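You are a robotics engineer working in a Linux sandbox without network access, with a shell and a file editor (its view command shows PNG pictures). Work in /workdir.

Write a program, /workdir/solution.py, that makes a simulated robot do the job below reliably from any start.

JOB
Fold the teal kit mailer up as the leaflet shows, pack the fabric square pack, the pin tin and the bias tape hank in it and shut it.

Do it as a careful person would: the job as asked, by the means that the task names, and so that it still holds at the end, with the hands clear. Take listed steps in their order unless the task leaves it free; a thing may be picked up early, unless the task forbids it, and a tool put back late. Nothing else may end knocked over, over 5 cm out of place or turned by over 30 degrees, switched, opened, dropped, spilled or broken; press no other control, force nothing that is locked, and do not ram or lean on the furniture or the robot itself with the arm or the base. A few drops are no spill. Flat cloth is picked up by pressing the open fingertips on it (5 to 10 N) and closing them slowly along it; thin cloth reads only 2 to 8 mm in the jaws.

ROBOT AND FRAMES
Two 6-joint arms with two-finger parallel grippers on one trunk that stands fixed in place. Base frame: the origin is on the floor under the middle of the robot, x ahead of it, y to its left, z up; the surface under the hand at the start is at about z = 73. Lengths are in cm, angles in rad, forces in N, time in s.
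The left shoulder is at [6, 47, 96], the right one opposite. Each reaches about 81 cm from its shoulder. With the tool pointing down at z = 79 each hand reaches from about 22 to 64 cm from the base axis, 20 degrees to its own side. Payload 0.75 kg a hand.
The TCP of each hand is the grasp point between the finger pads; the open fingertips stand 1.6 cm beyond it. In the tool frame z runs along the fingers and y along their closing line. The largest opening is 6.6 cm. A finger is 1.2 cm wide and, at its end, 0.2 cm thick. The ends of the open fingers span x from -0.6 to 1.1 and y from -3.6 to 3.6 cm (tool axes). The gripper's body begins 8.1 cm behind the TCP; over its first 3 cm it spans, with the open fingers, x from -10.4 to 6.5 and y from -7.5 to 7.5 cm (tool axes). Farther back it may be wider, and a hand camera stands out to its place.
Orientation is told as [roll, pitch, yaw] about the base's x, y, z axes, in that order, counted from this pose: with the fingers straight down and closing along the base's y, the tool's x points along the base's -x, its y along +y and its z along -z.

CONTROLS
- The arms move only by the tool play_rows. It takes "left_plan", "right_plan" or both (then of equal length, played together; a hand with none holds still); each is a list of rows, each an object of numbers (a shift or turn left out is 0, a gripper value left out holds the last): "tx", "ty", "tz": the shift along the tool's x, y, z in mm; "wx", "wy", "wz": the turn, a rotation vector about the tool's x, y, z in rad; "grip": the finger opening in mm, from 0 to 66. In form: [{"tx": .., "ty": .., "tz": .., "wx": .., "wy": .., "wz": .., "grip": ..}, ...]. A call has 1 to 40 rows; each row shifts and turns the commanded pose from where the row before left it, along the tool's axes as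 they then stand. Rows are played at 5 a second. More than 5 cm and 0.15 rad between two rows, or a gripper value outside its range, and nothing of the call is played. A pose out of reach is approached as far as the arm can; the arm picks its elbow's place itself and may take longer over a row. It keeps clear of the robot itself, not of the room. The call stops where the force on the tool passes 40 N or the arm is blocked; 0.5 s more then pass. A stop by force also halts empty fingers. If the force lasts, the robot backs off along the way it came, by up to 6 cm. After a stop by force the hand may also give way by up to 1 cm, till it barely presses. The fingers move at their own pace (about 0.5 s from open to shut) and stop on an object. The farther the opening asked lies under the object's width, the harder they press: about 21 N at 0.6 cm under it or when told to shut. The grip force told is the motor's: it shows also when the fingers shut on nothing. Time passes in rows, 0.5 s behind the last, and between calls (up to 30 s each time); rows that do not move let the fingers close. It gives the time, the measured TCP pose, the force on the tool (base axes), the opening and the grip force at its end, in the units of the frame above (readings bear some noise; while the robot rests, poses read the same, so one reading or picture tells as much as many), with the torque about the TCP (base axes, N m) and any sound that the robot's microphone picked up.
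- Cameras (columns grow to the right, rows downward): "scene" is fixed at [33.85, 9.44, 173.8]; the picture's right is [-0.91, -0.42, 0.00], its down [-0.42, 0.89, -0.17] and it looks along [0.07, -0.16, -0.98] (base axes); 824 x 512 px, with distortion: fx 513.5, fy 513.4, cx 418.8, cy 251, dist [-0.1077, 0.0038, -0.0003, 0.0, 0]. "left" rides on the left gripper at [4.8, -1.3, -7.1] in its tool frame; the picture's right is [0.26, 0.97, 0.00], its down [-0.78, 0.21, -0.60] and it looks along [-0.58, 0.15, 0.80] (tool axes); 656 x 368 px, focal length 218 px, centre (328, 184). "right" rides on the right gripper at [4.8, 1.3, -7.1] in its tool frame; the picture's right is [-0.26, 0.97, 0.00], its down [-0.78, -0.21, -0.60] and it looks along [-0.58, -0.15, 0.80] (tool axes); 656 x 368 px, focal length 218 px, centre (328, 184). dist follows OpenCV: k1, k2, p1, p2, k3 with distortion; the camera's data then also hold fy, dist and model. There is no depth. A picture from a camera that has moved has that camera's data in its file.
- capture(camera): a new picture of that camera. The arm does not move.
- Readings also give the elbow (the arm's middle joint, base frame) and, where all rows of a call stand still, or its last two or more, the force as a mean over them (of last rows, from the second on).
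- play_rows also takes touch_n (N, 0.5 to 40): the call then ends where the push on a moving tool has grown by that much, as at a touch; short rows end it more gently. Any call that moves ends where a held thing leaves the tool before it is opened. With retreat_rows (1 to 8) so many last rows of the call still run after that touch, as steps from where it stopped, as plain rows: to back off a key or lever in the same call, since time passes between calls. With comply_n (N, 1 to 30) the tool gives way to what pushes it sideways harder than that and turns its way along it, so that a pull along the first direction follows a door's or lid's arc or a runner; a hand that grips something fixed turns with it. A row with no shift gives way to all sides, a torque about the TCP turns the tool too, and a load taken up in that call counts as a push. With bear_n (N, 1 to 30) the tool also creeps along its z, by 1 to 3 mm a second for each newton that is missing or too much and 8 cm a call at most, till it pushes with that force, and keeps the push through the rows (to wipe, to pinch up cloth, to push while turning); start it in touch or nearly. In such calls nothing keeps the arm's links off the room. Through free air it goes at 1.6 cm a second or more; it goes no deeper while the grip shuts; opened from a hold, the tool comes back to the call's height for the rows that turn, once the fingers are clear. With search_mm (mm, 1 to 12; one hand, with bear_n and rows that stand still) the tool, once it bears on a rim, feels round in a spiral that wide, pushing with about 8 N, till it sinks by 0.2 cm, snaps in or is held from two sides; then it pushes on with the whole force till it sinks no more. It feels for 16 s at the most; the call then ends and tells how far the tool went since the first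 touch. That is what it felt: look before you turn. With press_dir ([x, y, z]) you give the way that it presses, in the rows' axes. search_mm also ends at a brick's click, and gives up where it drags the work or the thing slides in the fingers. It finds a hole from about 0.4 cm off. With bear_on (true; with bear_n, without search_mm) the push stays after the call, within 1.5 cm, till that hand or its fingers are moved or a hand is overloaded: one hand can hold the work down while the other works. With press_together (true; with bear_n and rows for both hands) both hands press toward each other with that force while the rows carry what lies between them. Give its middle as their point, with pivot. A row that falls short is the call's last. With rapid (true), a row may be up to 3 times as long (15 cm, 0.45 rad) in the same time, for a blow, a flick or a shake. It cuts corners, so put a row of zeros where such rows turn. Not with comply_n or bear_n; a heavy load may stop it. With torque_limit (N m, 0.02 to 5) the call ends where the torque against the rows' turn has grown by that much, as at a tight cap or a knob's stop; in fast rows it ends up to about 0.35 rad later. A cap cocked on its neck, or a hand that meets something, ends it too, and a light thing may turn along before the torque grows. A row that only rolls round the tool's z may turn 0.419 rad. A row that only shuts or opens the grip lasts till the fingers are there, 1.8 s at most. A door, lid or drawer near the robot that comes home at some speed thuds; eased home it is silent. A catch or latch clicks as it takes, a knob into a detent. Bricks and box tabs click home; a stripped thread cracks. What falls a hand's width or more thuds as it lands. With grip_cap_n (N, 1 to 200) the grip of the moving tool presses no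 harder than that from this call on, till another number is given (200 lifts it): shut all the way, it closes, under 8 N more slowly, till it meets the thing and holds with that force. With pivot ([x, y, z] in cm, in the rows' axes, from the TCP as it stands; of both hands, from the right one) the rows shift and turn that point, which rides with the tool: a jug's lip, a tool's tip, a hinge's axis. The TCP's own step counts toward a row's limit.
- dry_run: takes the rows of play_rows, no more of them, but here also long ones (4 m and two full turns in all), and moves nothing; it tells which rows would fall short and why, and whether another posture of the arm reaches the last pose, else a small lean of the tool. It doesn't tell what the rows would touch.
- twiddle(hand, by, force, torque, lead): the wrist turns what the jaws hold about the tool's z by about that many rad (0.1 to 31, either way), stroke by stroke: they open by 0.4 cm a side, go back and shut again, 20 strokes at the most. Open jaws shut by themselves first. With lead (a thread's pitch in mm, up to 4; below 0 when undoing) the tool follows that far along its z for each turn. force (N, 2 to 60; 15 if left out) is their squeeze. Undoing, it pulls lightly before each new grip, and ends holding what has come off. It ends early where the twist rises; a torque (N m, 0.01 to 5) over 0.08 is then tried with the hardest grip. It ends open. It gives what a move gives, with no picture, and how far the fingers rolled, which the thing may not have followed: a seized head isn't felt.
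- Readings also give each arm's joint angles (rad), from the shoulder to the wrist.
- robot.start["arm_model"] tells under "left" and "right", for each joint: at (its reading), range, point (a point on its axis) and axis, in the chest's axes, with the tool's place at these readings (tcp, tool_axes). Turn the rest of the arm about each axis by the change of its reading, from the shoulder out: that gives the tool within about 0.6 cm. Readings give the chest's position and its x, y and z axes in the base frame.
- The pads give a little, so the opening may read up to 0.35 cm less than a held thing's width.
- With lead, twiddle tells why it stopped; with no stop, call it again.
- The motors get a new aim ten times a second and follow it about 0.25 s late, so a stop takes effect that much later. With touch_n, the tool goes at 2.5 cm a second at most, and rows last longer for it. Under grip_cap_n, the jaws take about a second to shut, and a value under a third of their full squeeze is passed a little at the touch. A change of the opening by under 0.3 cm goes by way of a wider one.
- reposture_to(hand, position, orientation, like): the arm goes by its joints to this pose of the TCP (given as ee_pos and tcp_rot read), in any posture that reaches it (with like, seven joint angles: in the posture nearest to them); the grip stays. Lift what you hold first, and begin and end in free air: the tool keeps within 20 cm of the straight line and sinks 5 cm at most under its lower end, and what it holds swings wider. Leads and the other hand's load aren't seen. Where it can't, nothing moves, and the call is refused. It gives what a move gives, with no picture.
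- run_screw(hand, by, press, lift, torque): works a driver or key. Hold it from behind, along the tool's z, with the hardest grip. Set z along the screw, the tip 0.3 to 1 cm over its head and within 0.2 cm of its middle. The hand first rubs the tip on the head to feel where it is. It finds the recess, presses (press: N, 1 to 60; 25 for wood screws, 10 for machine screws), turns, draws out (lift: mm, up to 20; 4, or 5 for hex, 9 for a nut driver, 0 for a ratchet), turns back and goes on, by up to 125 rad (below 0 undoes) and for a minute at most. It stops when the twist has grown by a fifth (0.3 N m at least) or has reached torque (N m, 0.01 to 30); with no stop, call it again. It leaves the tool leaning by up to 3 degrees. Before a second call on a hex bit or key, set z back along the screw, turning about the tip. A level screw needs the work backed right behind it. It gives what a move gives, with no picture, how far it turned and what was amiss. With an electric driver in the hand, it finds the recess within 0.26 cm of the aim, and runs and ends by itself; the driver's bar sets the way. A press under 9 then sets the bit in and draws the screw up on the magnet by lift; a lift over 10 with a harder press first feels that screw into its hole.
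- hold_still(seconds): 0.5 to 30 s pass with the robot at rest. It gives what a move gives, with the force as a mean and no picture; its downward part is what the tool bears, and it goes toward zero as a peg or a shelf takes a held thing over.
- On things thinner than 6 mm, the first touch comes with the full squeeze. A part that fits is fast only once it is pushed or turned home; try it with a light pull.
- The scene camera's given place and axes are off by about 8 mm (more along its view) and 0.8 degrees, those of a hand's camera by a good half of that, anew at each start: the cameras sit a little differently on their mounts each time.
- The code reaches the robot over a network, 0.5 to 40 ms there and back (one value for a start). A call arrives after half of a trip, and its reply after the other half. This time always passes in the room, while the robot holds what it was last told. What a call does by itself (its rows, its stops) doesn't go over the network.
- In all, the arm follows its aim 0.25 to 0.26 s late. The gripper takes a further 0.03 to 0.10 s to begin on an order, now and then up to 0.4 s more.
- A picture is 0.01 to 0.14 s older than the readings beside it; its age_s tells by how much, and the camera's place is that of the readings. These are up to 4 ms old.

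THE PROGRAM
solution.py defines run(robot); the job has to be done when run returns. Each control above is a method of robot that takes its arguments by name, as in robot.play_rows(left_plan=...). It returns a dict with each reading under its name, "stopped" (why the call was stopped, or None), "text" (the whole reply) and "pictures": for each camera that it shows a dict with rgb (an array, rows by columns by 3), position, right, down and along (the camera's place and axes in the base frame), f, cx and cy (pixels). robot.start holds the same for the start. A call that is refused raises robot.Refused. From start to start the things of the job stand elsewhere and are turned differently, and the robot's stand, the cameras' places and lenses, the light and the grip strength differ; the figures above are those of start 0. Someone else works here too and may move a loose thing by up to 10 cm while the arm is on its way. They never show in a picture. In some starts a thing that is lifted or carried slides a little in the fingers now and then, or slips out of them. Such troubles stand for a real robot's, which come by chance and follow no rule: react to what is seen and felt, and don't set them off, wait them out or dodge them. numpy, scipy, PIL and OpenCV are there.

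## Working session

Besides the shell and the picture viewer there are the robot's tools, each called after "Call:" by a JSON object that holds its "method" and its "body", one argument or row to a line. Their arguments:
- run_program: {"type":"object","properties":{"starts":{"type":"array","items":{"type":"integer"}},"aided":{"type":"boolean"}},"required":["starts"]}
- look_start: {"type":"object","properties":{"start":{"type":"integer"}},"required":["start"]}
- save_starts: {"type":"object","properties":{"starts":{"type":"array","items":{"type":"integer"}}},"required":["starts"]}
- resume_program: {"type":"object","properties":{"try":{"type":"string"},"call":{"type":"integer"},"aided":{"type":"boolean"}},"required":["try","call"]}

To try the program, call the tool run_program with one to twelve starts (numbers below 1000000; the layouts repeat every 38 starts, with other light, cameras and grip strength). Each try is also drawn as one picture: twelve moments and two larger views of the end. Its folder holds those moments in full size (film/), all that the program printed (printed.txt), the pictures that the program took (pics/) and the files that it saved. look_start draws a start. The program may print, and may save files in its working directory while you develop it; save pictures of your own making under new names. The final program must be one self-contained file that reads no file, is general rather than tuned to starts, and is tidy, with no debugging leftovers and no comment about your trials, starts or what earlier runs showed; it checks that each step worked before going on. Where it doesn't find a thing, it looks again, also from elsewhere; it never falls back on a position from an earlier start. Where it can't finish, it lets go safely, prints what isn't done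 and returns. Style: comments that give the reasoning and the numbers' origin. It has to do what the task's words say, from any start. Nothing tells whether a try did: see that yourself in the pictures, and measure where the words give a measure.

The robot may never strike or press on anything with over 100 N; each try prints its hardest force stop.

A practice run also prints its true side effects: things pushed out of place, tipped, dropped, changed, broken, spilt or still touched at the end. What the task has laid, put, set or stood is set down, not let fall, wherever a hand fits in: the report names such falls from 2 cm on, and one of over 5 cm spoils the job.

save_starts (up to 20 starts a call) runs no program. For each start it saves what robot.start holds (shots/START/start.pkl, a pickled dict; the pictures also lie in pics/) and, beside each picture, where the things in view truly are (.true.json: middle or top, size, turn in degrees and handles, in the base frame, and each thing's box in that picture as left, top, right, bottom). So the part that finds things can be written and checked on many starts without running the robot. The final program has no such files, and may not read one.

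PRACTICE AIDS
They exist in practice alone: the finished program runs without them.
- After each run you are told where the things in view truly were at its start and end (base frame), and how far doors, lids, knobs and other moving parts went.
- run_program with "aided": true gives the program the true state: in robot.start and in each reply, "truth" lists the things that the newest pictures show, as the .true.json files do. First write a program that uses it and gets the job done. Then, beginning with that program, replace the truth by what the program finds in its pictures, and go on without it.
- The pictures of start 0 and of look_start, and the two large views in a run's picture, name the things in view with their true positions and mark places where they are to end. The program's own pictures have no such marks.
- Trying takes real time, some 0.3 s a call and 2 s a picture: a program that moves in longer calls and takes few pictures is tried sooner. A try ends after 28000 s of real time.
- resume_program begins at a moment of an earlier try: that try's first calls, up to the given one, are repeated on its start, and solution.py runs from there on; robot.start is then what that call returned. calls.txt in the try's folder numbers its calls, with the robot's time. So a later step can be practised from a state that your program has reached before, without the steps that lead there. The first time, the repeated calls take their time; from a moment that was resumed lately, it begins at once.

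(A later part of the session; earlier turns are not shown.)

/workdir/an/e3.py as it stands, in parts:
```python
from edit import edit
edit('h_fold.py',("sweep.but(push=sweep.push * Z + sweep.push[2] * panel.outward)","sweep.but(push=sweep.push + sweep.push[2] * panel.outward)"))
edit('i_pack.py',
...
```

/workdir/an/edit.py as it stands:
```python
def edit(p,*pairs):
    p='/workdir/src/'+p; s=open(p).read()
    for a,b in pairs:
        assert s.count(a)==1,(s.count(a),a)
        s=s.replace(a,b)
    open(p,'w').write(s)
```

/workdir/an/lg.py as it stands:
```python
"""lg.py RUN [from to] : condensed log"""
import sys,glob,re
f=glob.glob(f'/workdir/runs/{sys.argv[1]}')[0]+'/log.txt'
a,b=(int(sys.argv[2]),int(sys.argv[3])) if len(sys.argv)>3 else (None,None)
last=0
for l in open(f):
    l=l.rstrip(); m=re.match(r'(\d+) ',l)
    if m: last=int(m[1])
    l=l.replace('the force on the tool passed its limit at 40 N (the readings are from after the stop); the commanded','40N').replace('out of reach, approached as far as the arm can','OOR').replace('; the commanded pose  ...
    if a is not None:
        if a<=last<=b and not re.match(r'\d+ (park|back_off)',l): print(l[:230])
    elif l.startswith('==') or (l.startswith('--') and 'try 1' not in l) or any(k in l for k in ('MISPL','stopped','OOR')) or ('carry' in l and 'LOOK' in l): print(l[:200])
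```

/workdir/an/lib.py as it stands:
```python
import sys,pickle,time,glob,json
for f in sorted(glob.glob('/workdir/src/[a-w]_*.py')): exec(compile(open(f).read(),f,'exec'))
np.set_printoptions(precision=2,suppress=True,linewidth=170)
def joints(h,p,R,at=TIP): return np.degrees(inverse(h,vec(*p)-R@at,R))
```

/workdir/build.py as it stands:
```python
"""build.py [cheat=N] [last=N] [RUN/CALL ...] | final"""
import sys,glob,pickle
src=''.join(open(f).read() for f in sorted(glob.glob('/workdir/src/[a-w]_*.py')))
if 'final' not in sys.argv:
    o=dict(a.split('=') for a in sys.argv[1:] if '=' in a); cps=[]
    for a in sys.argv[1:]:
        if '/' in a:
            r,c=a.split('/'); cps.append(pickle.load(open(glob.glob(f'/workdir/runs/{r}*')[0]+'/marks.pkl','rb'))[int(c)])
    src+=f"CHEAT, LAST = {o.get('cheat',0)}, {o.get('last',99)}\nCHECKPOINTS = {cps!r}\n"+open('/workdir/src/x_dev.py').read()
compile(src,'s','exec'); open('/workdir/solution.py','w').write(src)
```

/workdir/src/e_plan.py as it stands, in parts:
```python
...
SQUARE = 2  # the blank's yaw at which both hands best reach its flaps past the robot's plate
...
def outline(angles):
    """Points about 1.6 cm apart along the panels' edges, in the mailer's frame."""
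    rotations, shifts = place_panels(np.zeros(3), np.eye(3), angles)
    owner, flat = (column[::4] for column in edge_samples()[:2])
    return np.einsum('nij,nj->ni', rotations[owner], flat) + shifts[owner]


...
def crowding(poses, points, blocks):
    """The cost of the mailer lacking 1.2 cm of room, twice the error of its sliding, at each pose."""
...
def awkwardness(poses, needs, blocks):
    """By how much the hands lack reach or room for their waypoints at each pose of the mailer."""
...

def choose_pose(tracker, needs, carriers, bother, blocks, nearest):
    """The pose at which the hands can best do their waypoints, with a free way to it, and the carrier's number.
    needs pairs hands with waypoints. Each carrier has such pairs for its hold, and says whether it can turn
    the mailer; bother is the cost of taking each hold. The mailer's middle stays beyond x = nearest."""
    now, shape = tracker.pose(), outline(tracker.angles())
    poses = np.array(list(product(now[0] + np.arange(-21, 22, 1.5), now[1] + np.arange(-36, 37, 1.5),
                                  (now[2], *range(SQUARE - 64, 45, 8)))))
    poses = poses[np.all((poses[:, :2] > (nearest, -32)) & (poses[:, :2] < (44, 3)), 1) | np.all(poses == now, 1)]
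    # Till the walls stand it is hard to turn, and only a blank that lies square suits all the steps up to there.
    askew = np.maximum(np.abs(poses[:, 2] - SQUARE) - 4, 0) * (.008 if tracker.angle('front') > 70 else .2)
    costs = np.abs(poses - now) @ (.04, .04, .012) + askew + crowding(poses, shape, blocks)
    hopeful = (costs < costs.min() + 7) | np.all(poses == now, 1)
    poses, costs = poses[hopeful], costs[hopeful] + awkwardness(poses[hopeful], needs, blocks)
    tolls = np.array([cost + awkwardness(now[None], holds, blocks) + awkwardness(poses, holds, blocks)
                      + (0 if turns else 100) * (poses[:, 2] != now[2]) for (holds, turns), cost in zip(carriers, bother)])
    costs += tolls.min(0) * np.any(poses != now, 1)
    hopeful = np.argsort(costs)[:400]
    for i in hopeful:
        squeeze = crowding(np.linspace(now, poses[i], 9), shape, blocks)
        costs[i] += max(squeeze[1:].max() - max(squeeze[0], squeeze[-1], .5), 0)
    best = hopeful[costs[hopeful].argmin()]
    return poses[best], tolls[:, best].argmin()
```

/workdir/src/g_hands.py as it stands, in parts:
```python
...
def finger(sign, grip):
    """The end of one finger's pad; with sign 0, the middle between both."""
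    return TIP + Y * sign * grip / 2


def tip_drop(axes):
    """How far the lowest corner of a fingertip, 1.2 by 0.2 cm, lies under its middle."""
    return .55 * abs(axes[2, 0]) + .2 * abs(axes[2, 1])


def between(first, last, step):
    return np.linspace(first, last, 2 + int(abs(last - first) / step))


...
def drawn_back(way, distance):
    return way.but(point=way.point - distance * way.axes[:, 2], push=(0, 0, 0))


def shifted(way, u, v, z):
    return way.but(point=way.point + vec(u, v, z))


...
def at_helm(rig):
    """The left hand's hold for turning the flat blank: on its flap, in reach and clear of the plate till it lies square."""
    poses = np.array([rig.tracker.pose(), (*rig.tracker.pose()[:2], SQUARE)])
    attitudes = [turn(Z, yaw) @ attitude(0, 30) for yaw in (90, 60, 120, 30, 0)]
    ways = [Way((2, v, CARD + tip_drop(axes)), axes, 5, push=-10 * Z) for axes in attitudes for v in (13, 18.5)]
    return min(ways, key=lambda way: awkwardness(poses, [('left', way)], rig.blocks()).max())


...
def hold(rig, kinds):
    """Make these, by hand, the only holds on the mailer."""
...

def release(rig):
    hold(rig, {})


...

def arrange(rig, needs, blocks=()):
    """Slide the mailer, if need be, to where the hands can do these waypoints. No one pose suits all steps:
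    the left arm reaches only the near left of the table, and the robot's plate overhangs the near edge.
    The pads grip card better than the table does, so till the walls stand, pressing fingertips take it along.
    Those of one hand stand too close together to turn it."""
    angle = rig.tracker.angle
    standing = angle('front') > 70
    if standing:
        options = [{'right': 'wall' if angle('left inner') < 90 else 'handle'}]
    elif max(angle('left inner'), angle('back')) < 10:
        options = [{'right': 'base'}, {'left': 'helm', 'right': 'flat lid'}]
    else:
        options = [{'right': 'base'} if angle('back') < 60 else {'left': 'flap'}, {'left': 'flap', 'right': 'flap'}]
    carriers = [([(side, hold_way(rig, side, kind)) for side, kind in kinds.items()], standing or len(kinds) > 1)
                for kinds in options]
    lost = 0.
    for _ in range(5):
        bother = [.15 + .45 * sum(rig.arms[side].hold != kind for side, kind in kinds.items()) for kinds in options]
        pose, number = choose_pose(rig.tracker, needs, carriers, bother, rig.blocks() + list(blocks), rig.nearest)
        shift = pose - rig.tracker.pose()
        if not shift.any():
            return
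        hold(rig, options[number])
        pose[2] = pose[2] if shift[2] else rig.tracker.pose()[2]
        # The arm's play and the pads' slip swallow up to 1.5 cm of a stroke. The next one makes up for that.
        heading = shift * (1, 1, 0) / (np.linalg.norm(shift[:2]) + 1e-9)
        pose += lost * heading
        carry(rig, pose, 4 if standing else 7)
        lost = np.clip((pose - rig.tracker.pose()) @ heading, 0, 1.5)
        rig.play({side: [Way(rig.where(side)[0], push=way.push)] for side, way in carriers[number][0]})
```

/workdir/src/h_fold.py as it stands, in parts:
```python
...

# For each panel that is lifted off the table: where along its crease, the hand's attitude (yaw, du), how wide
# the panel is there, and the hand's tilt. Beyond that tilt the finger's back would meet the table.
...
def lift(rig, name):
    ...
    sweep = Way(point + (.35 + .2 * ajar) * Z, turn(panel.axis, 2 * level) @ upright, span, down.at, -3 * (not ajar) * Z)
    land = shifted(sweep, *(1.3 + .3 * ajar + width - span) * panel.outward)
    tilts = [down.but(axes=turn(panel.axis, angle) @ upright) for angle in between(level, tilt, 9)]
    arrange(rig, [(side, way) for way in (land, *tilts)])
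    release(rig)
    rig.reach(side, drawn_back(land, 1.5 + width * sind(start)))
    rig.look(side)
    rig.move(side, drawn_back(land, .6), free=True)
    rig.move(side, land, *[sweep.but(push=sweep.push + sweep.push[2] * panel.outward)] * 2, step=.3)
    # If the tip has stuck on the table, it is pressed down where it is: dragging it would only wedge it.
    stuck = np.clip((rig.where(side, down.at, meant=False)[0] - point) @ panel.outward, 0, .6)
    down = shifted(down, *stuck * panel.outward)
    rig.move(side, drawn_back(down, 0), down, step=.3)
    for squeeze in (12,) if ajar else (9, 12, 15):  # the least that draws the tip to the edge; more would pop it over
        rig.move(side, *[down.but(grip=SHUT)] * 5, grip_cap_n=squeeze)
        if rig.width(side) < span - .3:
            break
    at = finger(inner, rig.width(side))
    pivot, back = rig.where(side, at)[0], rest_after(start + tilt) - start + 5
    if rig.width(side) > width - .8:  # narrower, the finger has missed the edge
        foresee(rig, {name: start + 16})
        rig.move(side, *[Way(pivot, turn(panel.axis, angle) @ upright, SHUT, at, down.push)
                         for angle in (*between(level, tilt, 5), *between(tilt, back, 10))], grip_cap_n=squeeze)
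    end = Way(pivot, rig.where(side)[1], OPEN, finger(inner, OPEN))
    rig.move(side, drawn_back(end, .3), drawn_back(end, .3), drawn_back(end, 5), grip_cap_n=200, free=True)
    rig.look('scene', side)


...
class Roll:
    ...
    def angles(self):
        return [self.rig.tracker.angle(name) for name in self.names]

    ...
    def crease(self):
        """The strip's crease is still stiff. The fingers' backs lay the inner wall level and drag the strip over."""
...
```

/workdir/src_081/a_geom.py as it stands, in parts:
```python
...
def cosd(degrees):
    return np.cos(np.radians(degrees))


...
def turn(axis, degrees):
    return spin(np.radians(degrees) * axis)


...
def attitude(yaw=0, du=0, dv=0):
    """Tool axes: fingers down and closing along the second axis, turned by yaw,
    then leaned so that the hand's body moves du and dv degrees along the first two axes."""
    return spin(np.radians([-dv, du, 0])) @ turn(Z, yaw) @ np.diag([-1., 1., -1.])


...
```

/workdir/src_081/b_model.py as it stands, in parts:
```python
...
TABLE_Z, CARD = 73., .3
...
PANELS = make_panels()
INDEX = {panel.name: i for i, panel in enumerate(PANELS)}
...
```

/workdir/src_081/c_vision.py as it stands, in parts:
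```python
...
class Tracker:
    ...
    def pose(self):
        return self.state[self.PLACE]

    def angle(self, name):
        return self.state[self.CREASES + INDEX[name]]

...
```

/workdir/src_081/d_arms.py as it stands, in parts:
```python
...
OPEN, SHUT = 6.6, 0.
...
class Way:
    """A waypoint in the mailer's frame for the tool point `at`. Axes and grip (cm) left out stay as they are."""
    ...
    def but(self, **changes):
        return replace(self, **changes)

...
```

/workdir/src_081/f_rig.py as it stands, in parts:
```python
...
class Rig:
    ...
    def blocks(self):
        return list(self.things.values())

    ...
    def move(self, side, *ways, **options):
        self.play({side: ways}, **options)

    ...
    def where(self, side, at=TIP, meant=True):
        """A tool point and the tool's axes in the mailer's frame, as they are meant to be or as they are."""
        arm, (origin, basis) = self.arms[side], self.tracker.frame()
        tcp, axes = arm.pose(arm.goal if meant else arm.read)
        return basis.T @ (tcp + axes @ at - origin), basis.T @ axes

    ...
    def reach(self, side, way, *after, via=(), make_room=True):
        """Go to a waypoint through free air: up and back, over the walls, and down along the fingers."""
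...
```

```bash
cd /workdir/an && cat > e2.py <<'EOF'
from edit import edit
s=open('/workdir/src/e_plan.py').read()
a=s.index('def choose_pose'); 
s=s[:a]+'''def suitability(poses, choices, blocks):
    """The awkwardness of each choice of waypoints at each pose. Later choices are makeshifts and cost 1 more."""
    return np.array([awkwardness(poses, needs, blocks) + rank for rank, needs in enumerate(choices)])


def choose_pose(tracker, choices, carriers, bother, blocks, nearest):
    """The pose at which the hands can best do their waypoints, with a free way to it, and the carrier's number.
    Each choice pairs hands with waypoints. Each carrier has such pairs for its hold, and says whether it can turn
    the mailer; bother is the cost of taking each hold. The mailer's middle stays beyond x = nearest."""
    now, shape = tracker.pose(), outline(tracker.angles())
    poses = np.array(list(product(now[0] + np.arange(-21, 22, 1.5), now[1] + np.arange(-36, 37, 1.5),
                                  (now[2], *range(SQUARE - 64, 45, 8)))))
    poses = poses[np.all((poses[:, :2] > (nearest, -32)) & (poses[:, :2] < (44, 3)), 1) | np.all(poses == now, 1)]
    # Till the walls stand it is hard to turn, and only a blank that lies square suits all the steps up to there.
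    askew = np.maximum(np.abs(poses[:, 2] - SQUARE) - 4, 0) * (.008 if tracker.angle('front') > 70 else .2)
    costs = np.abs(poses - now) @ (.04, .04, .012) + askew + crowding(poses, shape, blocks)
    hopeful = (costs < costs.min() + 7) | np.all(poses == now, 1)
    poses, costs = poses[hopeful], costs[hopeful] + suitability(poses[hopeful], choices, blocks).min(0)
    tolls = np.array([cost + awkwardness(now[None], holds, blocks) + awkwardness(poses, holds, blocks)
                      + (0 if turns else 100) * (poses[:, 2] != now[2]) for (holds, turns), cost in zip(carriers, bother)])
    costs += tolls.min(0) * np.any(poses != now, 1)
    # For the best of them, add how much tighter the way is than its ends.
    hopeful = np.argsort(costs)[:400]
    paths, numbers = np.linspace(now, poses[hopeful], 9).reshape(-1, 3), tolls[:, hopeful].argmin(0)
    strains = np.choose(np.tile(numbers, 9), [awkwardness(paths, holds, blocks) for holds, _ in carriers])
    strains = (strains + crowding(paths, shape, blocks)).reshape(9, -1)
    best = np.argmin(costs[hopeful] + np.maximum(strains.max(0) - np.maximum(strains[[0, -1]].max(0), .5), 0))
    return poses[hopeful[best]], numbers[best]


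'''
open('/workdir/src/e_plan.py','w').write(s)
edit('g_hands.py',
('''    poses = np.array([rig.tracker.pose(), (*rig.tracker.pose()[:2], SQUARE)])
    attitudes = [turn(Z, yaw) @ attitude(0, 30) for yaw in (90, 60, 120, 30, 0)]
''','''    poses = np.linspace(rig.tracker.pose(), (*rig.tracker.pose()[:2], SQUARE), 5)
    attitudes = [turn(Z, yaw) @ attitude(0, lean) for lean in (30, 38) for yaw in (90, 75, 105, 60, 45, 30, 15, 0)]
'''),
('''def arrange(rig, needs, blocks=()):
    """Slide the mailer, if need be, to where the hands can do these waypoints. No one pose suits all steps:
    the left arm reaches only the near left of the table, and the robot's plate overhangs the near edge.
''','''def arrange(rig, *choices, blocks=()):
    """Slide the mailer, if need be, to where the hands can do one of these choices of waypoints, and return its
    number. No one pose suits all steps: the left arm reaches only the near left of the table, and the robot's
    plate overhangs the near edge.
'''),
('''    lost = 0.
''','''    lost, blocks = 0., rig.blocks() + list(blocks)
'''),
("choose_pose(rig.tracker, needs, carriers, bother, rig.blocks() + list(blocks), rig.nearest)","choose_pose(rig.tracker, choices, carriers, bother, blocks, rig.nearest)"),
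('''        if not shift.any():
            return
''','''        if not shift.any():
            break
'''),
('''for side, way in carriers[number][0]})
''','''for side, way in carriers[number][0]})
    return suitability(rig.tracker.pose()[None], choices, blocks).argmin()
'''))
s=open('/workdir/src/h_fold.py').read()
a=s.index('# For each panel that is lifted'); b=s.index('    release(rig)\n    rig.reach(side, drawn_back(land')
s=s[:a]+'''# For each panel that is lifted off the table: where along its crease, how wide it is there, the hand's tilt, and
# the hands that may do it with their attitudes (yaw, du). Beyond that tilt the finger's back would meet the table.
LIFTS = {'left inner': (0, 5.97, 52, {'right': (0, -8), 'left': (0, 0)}), 'right inner': (0, 5.97, 52, {'right': (0, 0)}),
         'right wing': (18.3, 5.37, 45, {'right': (0, -5)}), 'front': (-4, 6.2, 52, {'right': (90, 0)})}


def lift(rig, name):
    """Raise a panel that lies flat or nearly so. One fingertip presses just behind the crease, the other finger
    closes on the panel's cut edge, and the hand tilts about the crease. Friction takes the edge along."""
    (along, width, tilt, hands), panel, start = LIFTS[name], PANELS[INDEX[name]], rig.tracker.angle(name)
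    ajar, width = start > 10, width * cosd(start)
    span = min(OPEN, width + .6 - .1 * ajar)
    # On a flat panel the outer tip must reach down to the table; an edge that is ajar stands higher on its pad.
    level = 0. if ajar else -np.degrees(CARD / span)

    def tilted(side, angle, height=0., out=0.):
        upright = attitude(*hands[side])
        point = panel.hinge + along * np.abs(panel.axis) + (out - .7) * panel.outward + (CARD / 2 + height) * Z
        return Way(point + tip_drop(upright) * Z, turn(panel.axis, angle) @ upright, span,
                   finger(-np.sign(upright[:, 1] @ panel.outward), span), -14 * Z)

    # The jaws are hardly wider than the panel. So the outer tip lands 0.6 cm beyond the edge while the inner
    # one hovers, and sweeps inward lightly till it meets the edge.
    landing = (2 * level, .35 + .2 * ajar, 1.3 + .3 * ajar + width - span)
    side = list(hands)[arrange(rig, *([(side, tilted(side, *row)) for row in (landing, *zip(between(level, tilt, 9)))]
                                      for side in hands))]
    land = tilted(side, *landing).but(push=-3 * (not ajar) * Z)
    sweep = tilted(side, *landing[:2]).but(push=-3 * (not ajar) * (Z + panel.outward))
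'''+s[b:]
open('/workdir/src/h_fold.py','w').write(s)
edit('h_fold.py',
('''    rig.move(side, land, *[sweep.but(push=sweep.push + sweep.push[2] * panel.outward)] * 2, step=.3)
''','''    rig.move(side, land, sweep, sweep, step=.3)
'''),
('''    stuck = np.clip((rig.where(side, down.at, meant=False)[0] - point) @ panel.outward, 0, .6)
    down = shifted(down, *stuck * panel.outward)
''','''    down = tilted(side, level, out=np.clip((rig.where(side, land.at, meant=False)[0] - sweep.point) @ panel.outward, 0, .6))
'''),
('''    at = finger(inner, rig.width(side))
''','''    inner = np.sign(down.at[1])
    at = finger(inner, rig.width(side))
'''),
('''        rig.move(side, *[Way(pivot, turn(panel.axis, angle) @ upright, SHUT, at, down.push)
''','''        rig.move(side, *[tilted(side, angle).but(point=pivot, grip=SHUT, at=at)
'''))
EOF
python e2.py && sed -n '/^def lift/,/^def swing_lid/p' ../src/h_fold.py | tail -28; export FAST=1 LAST=8; (timeout 570 python dry.py 21 23 30 6 16 > d1.txt 2>&1 & timeout 570 python dry.py 26 9 27 18 7 > d2.txt 2>&1; wait; cat d1.txt d2.txt | sed "s/ \['envelope 0', 'leaflet', 'leaflet top'\]//" | grep -v "^   sim")
```

```text
                                      for side in hands))]
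    land = tilted(side, *landing).but(push=-3 * (not ajar) * Z)
    sweep = tilted(side, *landing[:2]).but(push=-3 * (not ajar) * (Z + panel.outward))
    release(rig)
    rig.reach(side, drawn_back(land, 1.5 + width * sind(start)))
    rig.look(side)
    rig.move(side, drawn_back(land, .6), free=True)
    rig.move(side, land, sweep, sweep, step=.3)
    # If the tip has stuck on the table, it is pressed down where it is: dragging it would only wedge it.
    down = tilted(side, level, out=np.clip((rig.where(side, land.at, meant=False)[0] - sweep.point) @ panel.outward, 0, .6))
    rig.move(side, drawn_back(down, 0), down, step=.3)
    for squeeze in (12,) if ajar else (9, 12, 15):  # the least that draws the tip to the edge; more would pop it over
        rig.move(side, *[down.but(grip=SHUT)] * 5, grip_cap_n=squeeze)
        if rig.width(side) < span - .3:
            break
    inner = np.sign(down.at[1])
    at = finger(inner, rig.width(side))
    pivot, back = rig.where(side, at)[0], rest_after(start + tilt) - start + 5
    if rig.width(side) > width - .8:  # narrower, the finger has missed the edge
        foresee(rig, {name: start + 16})
        rig.move(side, *[tilted(side, angle).but(point=pivot, grip=SHUT, at=at)
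                         for angle in (*between(level, tilt, 5), *between(tilt, back, 10))], grip_cap_n=squeeze)
    end = Way(pivot, rig.where(side)[1], OPEN, finger(inner, OPEN))
    rig.move(side, drawn_back(end, .3), drawn_back(end, .3), drawn_back(end, 5), grip_cap_n=200, free=True)
    rig.look('scene', side)


def swing_lid(rig, peak, seconds):
21 [26.5 -5.3 12. ]
   lilip:2[28,-4,2] lirwp:[26,-11,2] libw:[28,-7,2] lifp:[38,-8,2] stfwu:[38,-7,2] 
23 [ 27.  -15.4   2. ]
   lilip:[27,-5,2] lirwp:[27,-12,2] libw:[28,-6,2] lifp:[39,-11,2] 
30 [ 32.  -27.4 -22. ]
   lilip:2[34,-32,2] lirip:[32,-32,2] libw:[30,-24,2] lifp:[40,-24,2] 
6 [26.8 -5.5 -4. ]
   lirip:[30,-8,-4] lirwp:[30,-14,-4] libw:[28,-6,-4] lifp:[39,-10,-4] 
16 [33.5 -4.7  3. ]
   lilip:[35,-17,3] lirwp:[30,-17,3] libw:[34,-12,3] lifp:[40,-12,3] 
26 [ 29.1 -23.5 -23. ]
   lilip:2[32,-31,2] libw:[31,-24,2] lifp:[40,-24,2] 
9 [ 26.6 -24.   17. ]
   lilip:2[30,-21,2] lifp:[39,-21,2] 
27 [29.3 -9.2 -2. ]
   lilip:2[29,-20,2] lirwp:[29,-17,2] libw:[29,-5,2] lifp:[38,-9,2] 
18 [32.2 -9.1 -2. ]
   lilip:[31,-2,-2] lirwp:[28,-14,-2] lifp:[40,-14,-2] 
7 [ 38.2 -17.  -15. ]
   lilip:2[37,-18,2] lirwp:[32,-18,2] libw:[37,-14,2] lifp:[40,-14,2] 
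```

```bash
cd /workdir && rm -rf src_082 && cp -r src src_082 && python build.py cheat=0 && cd an && export FAST=1 && (nohup python dry.py $(seq 0 2 37) > d1.txt 2>&1 &) && (nohup python dry.py $(seq 1 2 37) > d2.txt 2>&1 &)
```

```text
(no output)
```

Call:
{"method": "run_program", "body": {
  "starts": [59,68,75,66],
  "aided": true
}}

```text
start 59: the program ran to its end; ended at 1344 s after 527 calls; force stops 0; side effects: none; picture: runs/082_start59/film.png
truly, at the start (base frame, cm): teal kit mailer middle [26.5, -5.3, 73.1], turned -78.0 degrees; fabric square pack middle [52.1, 17.3, 74.2], turned 47.0 degrees; teal kit mailer inside top [26.9, -5.3, 73.3], turned -78.0 degrees; pin tin middle [47.1, 23.2, 74.2], turned 38.0 degrees; bias tape hank middle [41.4, 28.2, 74.2], turned 46.0 degrees; teal kit mailer back wall middle [35.2, -3.6, 73.1], turned to -0.0 degrees (shut 90.0, open 0.0); teal kit mailer right back ear middle [37.3, -14.9, 73.1], turned to 0.0 degrees (shut 90.0, open 0.0); teal kit mailer right outer wall middle [29.0, -17.6, 73.1], turned to -0.0 degrees (shut 90.0, open 0.0); teal kit mailer lid middle [43.6, -1.9, 73.1], turned to -0.0 degrees (shut 90.0, open 0.0); teal kit mailer right lid wing middle [45.8, -12.2, 73.1], turned to 0.0 degrees (shut 90.0, open 0.0); teal kit mailer right wall top middle [29.7, -21.0, 73.1], turned to 0.0 degrees (shut 90.0, open 0.0); teal kit mailer right inner wall middle [30.4, -24.4, 73.1], turned to 0.0 degrees (shut 90.0, open 0.0); teal kit mailer front wall middle [17.9, -7.1, 73.1], turned to 0.0 degrees (shut 90.0, open 0.0); teal kit mailer left back ear middle [32.7, 7.7, 73.1], turned to 0.0 degrees (shut 90.0, open 0.0); teal kit mailer right front ear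 middle [20.3, -18.3, 73.1], turned to -0.0 degrees (shut 90.0, open 0.0); notions tray middle [47.0, 22.7, 73.6], turned 43.0 degrees
truly, at the end (base frame, cm): teal kit mailer middle [36.8, -2.0, 73.1], turned -76.0 degrees; padded mailer middle [45.2, -46.2, 73.7], turned -106.0 degrees; notions tray middle [47.1, 23.5, 73.6], turned 46.0 degrees; teal kit mailer right wall top middle [39.0, -10.7, 79.4], turned to 93.8 degrees (shut 90.0, open 0.0); teal kit mailer right front ear middle [35.8, -11.5, 76.3], turned to 89.5 degrees (shut 90.0, open 0.0); teal kit mailer right outer wall middle [39.1, -11.0, 76.3], turned to 89.6 degrees (shut 90.0, open 0.0); mailer flap middle [60.9, -50.6, 75.5], turned to -0.0 degrees (shut 0.0, open 135.0); teal kit mailer right inner wall middle [38.9, -10.3, 76.3], turned to 85.5 degrees (shut 90.0, open 0.0); teal kit mailer right lid wing middle [38.9, -9.9, 76.9], turned to 89.0 degrees (shut 90.0, open 0.0); teal kit mailer left wall top middle [34.5, 6.8, 79.5], turned to 87.0 degrees (shut 90.0, open 0.0); teal kit mailer left outer wall middle [34.5, 7.1, 76.3], turned to 89.6 degrees (shut 90.0, open 0.0); teal kit mailer left inner wall middle [34.6, 6.4, 76.4], turned to 92.4 degrees (shut 90.0, open 0.0); teal kit mailer left front ear middle [31.3, 5.9, 76.3], turned to 89.5 degrees (shut 90.0, open 0.0); teal kit mailer left lid wing middle [34.8, 6.0, 76.9], turned to 89.0 degrees (shut 90.0, open 0.0); teal kit mailer front wall middle [31.1, -3.4, 76.3], turned to 86.1 degrees (shut 90.0, open 0.0)
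truly, parts that move: teal kit mailer back wall turns from 90 (shut) to 0 (open) degrees: -0 at the start, -0.1 to 91.2 on the way, 91.2 at the end; teal kit mailer right back ear turns from 90 (shut) to 0 (open) degrees: 0 at the start, -1.2 to 138.9 on the way, 89.5 at the end; teal kit mailer right outer wall turns from 90 (shut) to 0 (open) degrees: -0 at the start, -0.2 to 90.4 on the way, 89.6 at the end; teal kit mailer lid turns from 90 (shut) to 0 (open) degrees: -0 at the start, -8.7 to 91.2 on the way, 91.2 at the end; teal kit mailer right lid wing turns from 90 (shut) to 0 (open) degrees: 0 at the start, -11.6 to 96.4 on the way, 89 at the end; teal kit mailer right wall top turns from 90 (shut) to 0 (open) degrees: 0 at the start, -3.3 to 96.5 on the way, 93.8 at the end; teal kit mailer right inner wall turns from 90 (shut) to 0 (open) degrees: 0 at the start, -2.5 to 110.5 on the way, 85.5 at the end; teal kit mailer front wall turns from 90 (shut) to 0 (open) degrees: 0 at the start, 0 to 145.6 on the way, 86.1 at the end
 0 1x2 2x2 3x3 4 5x2 6 7 8 9 10 11 12 13 14 15 16 17 18 19 20 21x3 DONE

start 68: the program ran to its end; ended at 1288 s after 500 calls; force stops 0; side effects: none; picture: runs/082_start68/film.png
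truly, at the start (base frame, cm): teal kit mailer middle [32.0, -27.4, 73.1], turned -112.0 degrees; fabric square pack middle [37.6, 3.1, 74.2], turned -91.0 degrees; teal kit mailer inside top [32.4, -27.6, 73.3], turned -112.0 degrees; pin tin middle [45.4, 2.0, 74.2], turned -100.0 degrees; bias tape hank middle [52.9, 2.1, 74.2], turned -92.0 degrees; notions tray middle [45.1, 2.4, 73.6], turned -95.0 degrees; teal kit mailer left inner wall middle [39.3, -9.5, 73.1], turned to 0.0 degrees (shut 90.0, open 0.0); teal kit mailer front wall middle [23.9, -24.1, 73.1], turned to 0.0 degrees (shut 90.0, open 0.0); teal kit mailer back wall middle [40.2, -30.8, 73.1], turned to -0.0 degrees (shut 90.0, open 0.0); teal kit mailer left wall top middle [38.0, -12.6, 73.1], turned to 0.0 degrees (shut 90.0, open 0.0); teal kit mailer left outer wall middle [36.7, -15.9, 73.1], turned to -0.0 degrees (shut 90.0, open 0.0); teal kit mailer left front ear middle [28.3, -13.5, 73.1], turned to -0.0 degrees (shut 90.0, open 0.0); teal kit mailer left back ear middle [44.4, -20.1, 73.1], turned to 0.0 degrees (shut 90.0, open 0.0); teal kit mailer right outer wall middle [27.3, -39.0, 73.1], turned to -0.0 degrees (shut 90.0, open 0.0); teal kit mailer right back ear middle [35.7, -41.4, 73.1], turned to 0.0 degrees (shut 90.0, open 0.0); teal kit mailer right front ear middle [19.6, -34.8, 73.1], turned to -0.0 degrees (shut 90.0, open 0.0)
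truly, at the end (base frame, cm): teal kit mailer right wall top middle [37.7, -25.8, 79.4], turned to 93.9 degrees (shut 90.0, open 0.0); teal kit mailer right outer wall middle [37.8, -26.1, 76.3], turned to 89.6 degrees (shut 90.0, open 0.0); teal kit mailer right lid wing middle [37.6, -25.0, 76.9], turned to 89.0 degrees (shut 90.0, open 0.0); teal kit mailer right inner wall middle [37.6, -25.4, 76.3], turned to 85.4 degrees (shut 90.0, open 0.0); mailer flap middle [40.1, -61.6, 75.5], turned to -0.0 degrees (shut 0.0, open 135.0); teal kit mailer front wall middle [29.7, -18.7, 76.3], turned to 88.7 degrees (shut 90.0, open 0.0); teal kit mailer lid middle [35.2, -17.1, 79.2], turned to 91.2 degrees (shut 90.0, open 0.0); teal kit mailer tuck flap middle [30.0, -18.6, 76.2], turned to 88.4 degrees (shut 90.0, open 0.0); teal kit mailer back wall middle [40.6, -15.6, 76.3], turned to 91.2 degrees (shut 90.0, open 0.0); teal kit mailer left wall top middle [32.7, -8.4, 79.5], turned to 86.0 degrees (shut 90.0, open 0.0); teal kit mailer left lid wing middle [33.0, -9.2, 76.9], turned to 89.0 degrees (shut 90.0, open 0.0); teal kit mailer left inner wall middle [32.8, -8.8, 76.4], turned to 93.4 degrees (shut 90.0, open 0.0); teal kit mailer left outer wall middle [32.6, -8.1, 76.3], turned to 89.6 degrees (shut 90.0, open 0.0); padded mailer middle [56.3, -63.6, 73.7], turned 83.0 degrees
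truly, parts that move: teal kit mailer left inner wall turns from 90 (shut) to 0 (open) degrees: 0 at the start, -4.6 to 111.2 on the way, 93.4 at the end; teal kit mailer front wall turns from 90 (shut) to 0 (open) degrees: 0 at the start, 0 to 148.2 on the way, 88.7 at the end; teal kit mailer back wall turns from 90 (shut) to 0 (open) degrees: -0 at the start, -0.1 to 91.2 on the way, 91.2 at the end; teal kit mailer left wall top turns from 90 (shut) to 0 (open) degrees: 0 at the start, -3.8 to 98.7 on the way, 86 at the end; teal kit mailer left outer wall turns from 90 (shut) to 0 (open) degrees: -0 at the start, -1.2 to 90.5 on the way, 89.6 at the end; teal kit mailer left front ear turns from 90 (shut) to 0 (open) degrees: -0 at the start, -27.8 to 138.1 on the way, 89.5 at the end; teal kit mailer left back ear turns from 90 (shut) to 0 (open) degrees: 0 at the start, -6.9 to 138.7 on the way, 89.5 at the end; teal kit mailer right outer wall turns from 90 (shut) to 0 (open) degrees: -0 at the start, -0.1 to 90.4 on the way, 89.6 at the end
 0 1x2 2x2 3x2 4 5x2 6 7 8 9 10 11 12 13 14 15 16 17 18 19 20 21x3(453reach) DONE

start 75: the program ran to its end; ended at 1346 s after 516 calls; force stops 0; side effects: none; picture: runs/082_start75/film.png
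truly, at the start (base frame, cm): teal kit mailer middle [27.7, -20.2, 73.1], turned -77.0 degrees; fabric square pack middle [31.6, 7.6, 74.2], turned -31.0 degrees; teal kit mailer inside top [28.1, -20.1, 73.3], turned -77.0 degrees; pin tin middle [36.4, 13.7, 74.2], turned -40.0 degrees; bias tape hank middle [40.1, 20.2, 74.2], turned -32.0 degrees; notions tray middle [35.9, 13.7, 73.6], turned -35.0 degrees; teal kit mailer back wall middle [36.3, -18.1, 73.1], turned to -0.0 degrees (shut 90.0, open 0.0); teal kit mailer left inner wall middle [23.3, -1.3, 73.1], turned to 0.0 degrees (shut 90.0, open 0.0); teal kit mailer left back ear middle [33.5, -7.0, 73.1], turned to 0.0 degrees (shut 90.0, open 0.0); teal kit mailer right back ear middle [38.8, -29.4, 73.1], turned to 0.0 degrees (shut 90.0, open 0.0); teal kit mailer left wall top middle [24.1, -4.6, 73.1], turned to 0.0 degrees (shut 90.0, open 0.0); teal kit mailer lid middle [44.7, -16.2, 73.1], turned to -0.0 degrees (shut 90.0, open 0.0); teal kit mailer left lid wing middle [42.3, -5.9, 73.1], turned to 0.0 degrees (shut 90.0, open 0.0); teal kit mailer right lid wing middle [47.2, -26.4, 73.1], turned to 0.0 degrees (shut 90.0, open 0.0); teal kit mailer right outer wall middle [30.6, -32.3, 73.1], turned to -0.0 degrees (shut 90.0, open 0.0); teal kit mailer left outer wall middle [24.9, -8.0, 73.1], turned to -0.0 degrees (shut 90.0, open 0.0)
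truly, at the end (base frame, cm): teal kit mailer right wall top middle [44.0, -18.6, 79.4], turned to 93.8 degrees (shut 90.0, open 0.0); teal kit mailer right outer wall middle [44.1, -18.9, 76.3], turned to 89.6 degrees (shut 90.0, open 0.0); teal kit mailer right inner wall middle [44.0, -18.2, 76.3], turned to 85.5 degrees (shut 90.0, open 0.0); notions tray middle [35.9, 13.6, 73.6], turned -35.0 degrees; padded mailer middle [56.8, -57.8, 73.7], turned -85.0 degrees; teal kit mailer front wall middle [36.7, -10.9, 76.3], turned to 89.1 degrees (shut 90.0, open 0.0); teal kit mailer tuck flap middle [37.0, -10.8, 76.2], turned to 88.4 degrees (shut 90.0, open 0.0); teal kit mailer lid middle [42.3, -9.7, 79.2], turned to 91.2 degrees (shut 90.0, open 0.0); teal kit mailer back wall middle [47.7, -8.7, 76.3], turned to 91.2 degrees (shut 90.0, open 0.0)
truly, parts that move: teal kit mailer back wall turns from 90 (shut) to 0 (open) degrees: -0 at the start, -0.1 to 91.2 on the way, 91.2 at the end; teal kit mailer left inner wall turns from 90 (shut) to 0 (open) degrees: 0 at the start, -4.3 to 106.1 on the way, 85.9 at the end; teal kit mailer left back ear turns from 90 (shut) to 0 (open) degrees: 0 at the start, -6.7 to 136.2 on the way, 89.5 at the end; teal kit mailer right back ear turns from 90 (shut) to 0 (open) degrees: 0 at the start, -1.1 to 136.7 on the way, 89.5 at the end; teal kit mailer left wall top turns from 90 (shut) to 0 (open) degrees: 0 at the start, -3.6 to 98.2 on the way, 93.4 at the end; teal kit mailer lid turns from 90 (shut) to 0 (open) degrees: -0 at the start, -9.3 to 91.2 on the way, 91.2 at the end; teal kit mailer left lid wing turns from 90 (shut) to 0 (open) degrees: 0 at the start, -0.9 to 94.8 on the way, 89 at the end; teal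 kit mailer right lid wing turns from 90 (shut) to 0 (open) degrees: 0 at the start, -10.7 to 96.5 on the way, 89 at the end
 0(3pose2.0,0.6,0.3) 1x2 2x2 3x2 4 5x2 6 7 8 9 10 11 12 13 14 15 16 17 18 19 20 21x3 DONE

start 66: the program ran to its end; ended at 1401 s after 532 calls; force stops 0; side effects: kit tray was pushed out of place; picture: runs/082_start66/film.png
truly, at the start (base frame, cm): teal kit mailer middle [29.2, -15.3, 73.1], turned -62.0 degrees; fabric square pack middle [40.9, 26.9, 74.2], turned -126.0 degrees; teal kit mailer inside top [29.5, -15.1, 73.3], turned -62.0 degrees; pin tin middle [46.6, 21.6, 74.2], turned -135.0 degrees; bias tape hank middle [52.8, 17.3, 74.2], turned -127.0 degrees; teal kit mailer back wall middle [37.0, -11.2, 73.1], turned to -0.0 degrees (shut 90.0, open 0.0); teal kit mailer left back ear middle [31.4, -1.1, 73.1], turned to 0.0 degrees (shut 90.0, open 0.0); teal kit mailer lid middle [44.6, -7.1, 73.1], turned to -0.0 degrees (shut 90.0, open 0.0); teal kit mailer left lid wing middle [39.7, 2.2, 73.1], turned to 0.0 degrees (shut 90.0, open 0.0); teal kit mailer left outer wall middle [23.3, -4.3, 73.1], turned to -0.0 degrees (shut 90.0, open 0.0); teal kit mailer left wall top middle [21.7, -1.2, 73.1], turned to 0.0 degrees (shut 90.0, open 0.0); notions tray middle [46.6, 22.1, 73.6], turned -130.0 degrees; teal kit mailer right back ear middle [42.2, -21.4, 73.1], turned to 0.0 degrees (shut 90.0, open 0.0); teal kit mailer left inner wall middle [20.1, 1.8, 73.1], turned to 0.0 degrees (shut 90.0, open 0.0); teal kit mailer right lid wing middle [49.6, -16.4, 73.1], turned to 0.0 degrees (shut 90.0, open 0.0); teal kit mailer front wall middle [21.4, -19.4, 73.1], turned to 0.0 degrees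 (shut 90.0, open 0.0)
truly, at the end (base frame, cm): padded mailer middle [47.5, -49.7, 73.7], turned -70.0 degrees; teal kit mailer right wall top middle [40.6, -11.0, 79.4], turned to 93.8 degrees (shut 90.0, open 0.0); teal kit mailer right front ear middle [37.4, -11.6, 76.2], turned to 89.5 degrees (shut 90.0, open 0.0); teal kit mailer right outer wall middle [40.6, -11.3, 76.3], turned to 89.6 degrees (shut 90.0, open 0.0); notions tray middle [52.7, 22.1, 73.6], turned -143.0 degrees; teal kit mailer right inner wall middle [40.5, -10.6, 76.3], turned to 85.5 degrees (shut 90.0, open 0.0); teal kit mailer right lid wing middle [40.5, -10.2, 76.9], turned to 89.0 degrees (shut 90.0, open 0.0); mailer flap middle [62.8, -44.1, 75.5], turned to -0.0 degrees (shut 0.0, open 135.0); teal kit mailer left wall top middle [37.0, 6.7, 79.5], turned to 86.9 degrees (shut 90.0, open 0.0); teal kit mailer left outer wall middle [36.9, 7.0, 76.3], turned to 89.6 degrees (shut 90.0, open 0.0); teal kit mailer left inner wall middle [37.1, 6.3, 76.4], turned to 92.4 degrees (shut 90.0, open 0.0); teal kit mailer left lid wing middle [37.2, 5.9, 76.9], turned to 89.0 degrees (shut 90.0, open 0.0)
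truly, parts that move: teal kit mailer back wall turns from 90 (shut) to 0 (open) degrees: -0 at the start, -0.1 to 91.2 on the way, 91.2 at the end; teal kit mailer left back ear turns from 90 (shut) to 0 (open) degrees: 0 at the start, -7.2 to 139.1 on the way, 89.5 at the end; teal kit mailer lid turns from 90 (shut) to 0 (open) degrees: -0 at the start, -9.9 to 91.2 on the way, 91.2 at the end; teal kit mailer left lid wing turns from 90 (shut) to 0 (open) degrees: 0 at the start, 0 to 95.8 on the way, 89 at the end; teal kit mailer left outer wall turns from 90 (shut) to 0 (open) degrees: -0 at the start, -2.9 to 90.5 on the way, 89.6 at the end; teal kit mailer left wall top turns from 90 (shut) to 0 (open) degrees: 0 at the start, -3.5 to 97.9 on the way, 86.9 at the end; teal kit mailer right back ear turns from 90 (shut) to 0 (open) degrees: 0 at the start, -4.8 to 136.3 on the way, 89.5 at the end; teal kit mailer left inner wall turns from 90 (shut) to 0 (open) degrees: 0 at the start, -4.8 to 111 on the way, 92.4 at the end
Setback: the mailer has moved
Setback: a pose is out of reach
 0 1x3 2x2 3x2 4 5x2 6x3(219reach 221reach 235reach 240reach) 7 8 9 10 11 12 13 14 15 16 17 18 19 20 21x3 DONE
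```

```bash
cd /workdir && cat an/d1.txt | tail -40 && cat an/d2.txt | tail -40; ps aux | grep python | head
```

```text
agent     6698  0.0  0.0   4320  2672 ?        S    18:28   0:00 grep python
```

```bash
cd /workdir && python an/lg.py 082_start66 | head -150
```

```text
== find the mailer call 0 t 0.0
== lift the left inner panel call 22 t 56.0
34 carry:1157 LOOK s(0.83,0.00) l(0.96,0.00) r(0.99,0.00) ok 27.6,-10.2,15.5 err -0.3,0.0,0.5
39 carry:1157 LOOK s(0.84,0.01) l(0.90,0.00) r(0.99,0.00) ok 28.0,-4.7,12.6 err -0.4,0.1,0.6
44 carry:1157 LOOK s(0.76,0.09) l(0.00,6.87) r(0.98,0.03) MISPLACED 28.0,-2.0,3.1 err -0.3,2.7,-9.9
-- try 2 call 52
64 carry:1157 LOOK s(0.83,0.00) l(0.97,0.01) r(0.99,0.00) ok 27.9,-4.1,5.6 err -0.4,0.0,-0.4
69 carry:1157 LOOK s(0.84,0.01) l(0.97,0.01) r(0.99,0.00) ok 28.3,-1.5,1.7 err -0.4,-0.0,-0.3
-- try 3 call 84
== lift the right inner panel call 94 t 214.3
-- try 2 call 105
== lift the right wing panel call 115 t 269.2
122 carry:1157 LOOK s(0.81,0.00) r(0.99,0.00) ok 28.3,-11.7,6.6 err -0.4,-0.1,0.6
126 carry:1157 LOOK s(0.80,0.00) r(0.98,0.00) ok 26.5,-14.0,6.8 err -0.3,-0.2,-0.2
-- try 2 call 138
== lift the back wall call 148 t 339.2
155 carry:1157 LOOK s(0.81,0.00) r(0.99,0.00) ok 30.0,-6.3,6.3 err -0.4,-0.0,0.3
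== lift the front panel call 172 t 400.9
181 carry:1157 LOOK s(0.84,0.01) r(0.99,0.00) ok 36.6,-9.7,6.5 err -0.4,0.1,0.5 RW:20/24
185 carry:1157 LOOK s(0.85,0.00) r(0.99,0.00) ok 37.3,-10.4,7.4 err -0.3,-0.1,0.4 RW:20/24
189 carry:1157 LOOK s(0.86,0.00) r(0.99,0.00) ok 38.9,-11.8,7.8 err -0.3,-0.1,-0.2 RW:20/24
-- try 2 call 202
== stand the back wall up call 212 t 495.4
219 swing_lid:1296 r 17.2,-16.5,9.1 e -0.1,-0.1,0.6 F 5,-1,1 g3.99 H 2,-1,27 right hand OOR: row 36 (row 36: joint 2 at its end (1 is at the shoulder); short by 0.5 cm and 0. right hand OOR: row 1 (ro
221 swing_lid:1302 r 16.7,-15.9,9.8 e 0.0,0.0,0.0 F 4,-0,2 g3.99 right hand OOR: row 1 (row 1: joint 2 at its end (1 is at the shoulder); short by 1.7 cm and 0.07
-- try 2 call 229
235 swing_lid:1296 r 17.0,-16.7,8.9 e -0.1,-0.3,0.5 F 4,-1,2 g4.01 H -0,2,25 right hand OOR: row 36 (row 36: joint 2 at its end (1 is at the shoulder); short by 0.5 cm and 0. right hand OOR: row 1 (ro
240 swing_lid:1302 r 15.2,-11.7,6.9 e -1.3,-0.1,-0.0 F 22,0,-6 g1.99 H -1,1,25 right hand OOR: row 1 (row 1: joint 2 at its end (1 is at the shoulder); short by 1.2 cm and 0.05 right hand OOR: row 1 (
-- try 3 call 247
== stand the front wall up call 257 t 648.1
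== fold the left back ear in call 264 t 688.7
== fold the left front ear in call 276 t 734.4
== fold the right back ear in call 283 t 756.9
== fold the right front ear in call 295 t 797.9
== raise the right flap call 302 t 820.9
310 carry:1157 LOOK s(0.78,0.00) r(0.98,0.00) ok 39.9,-4.0,2.4 err -0.1,-0.1,0.4 RFE:75/85
== crease the right flap call 323 t 894.9
== lock the right wall call 343 t 943.8
== raise the left flap call 362 t 967.6
369 carry:1157 LOOK s(0.71,0.00) r(0.98,0.00) ok 39.4,-8.5,5.2 err -0.0,-0.1,0.2 LFE:82/87
== crease the left flap call 377 t 1023.2
== lock the left wall call 397 t 1075.2
== pack the fabric square pack call 416 t 1098.4
425 carry:1157 LOOK s(0.61,0.00) r(0.98,0.00) ok 39.5,-2.0,3.0 err -0.0,-0.1,0.0
== pack the pin tin call 442 t 1171.8
== pack the bias tape hank call 458 t 1213.6
== shut the lid call 474 t 1254.3
-- try 2 call 491
-- try 3 call 507
```

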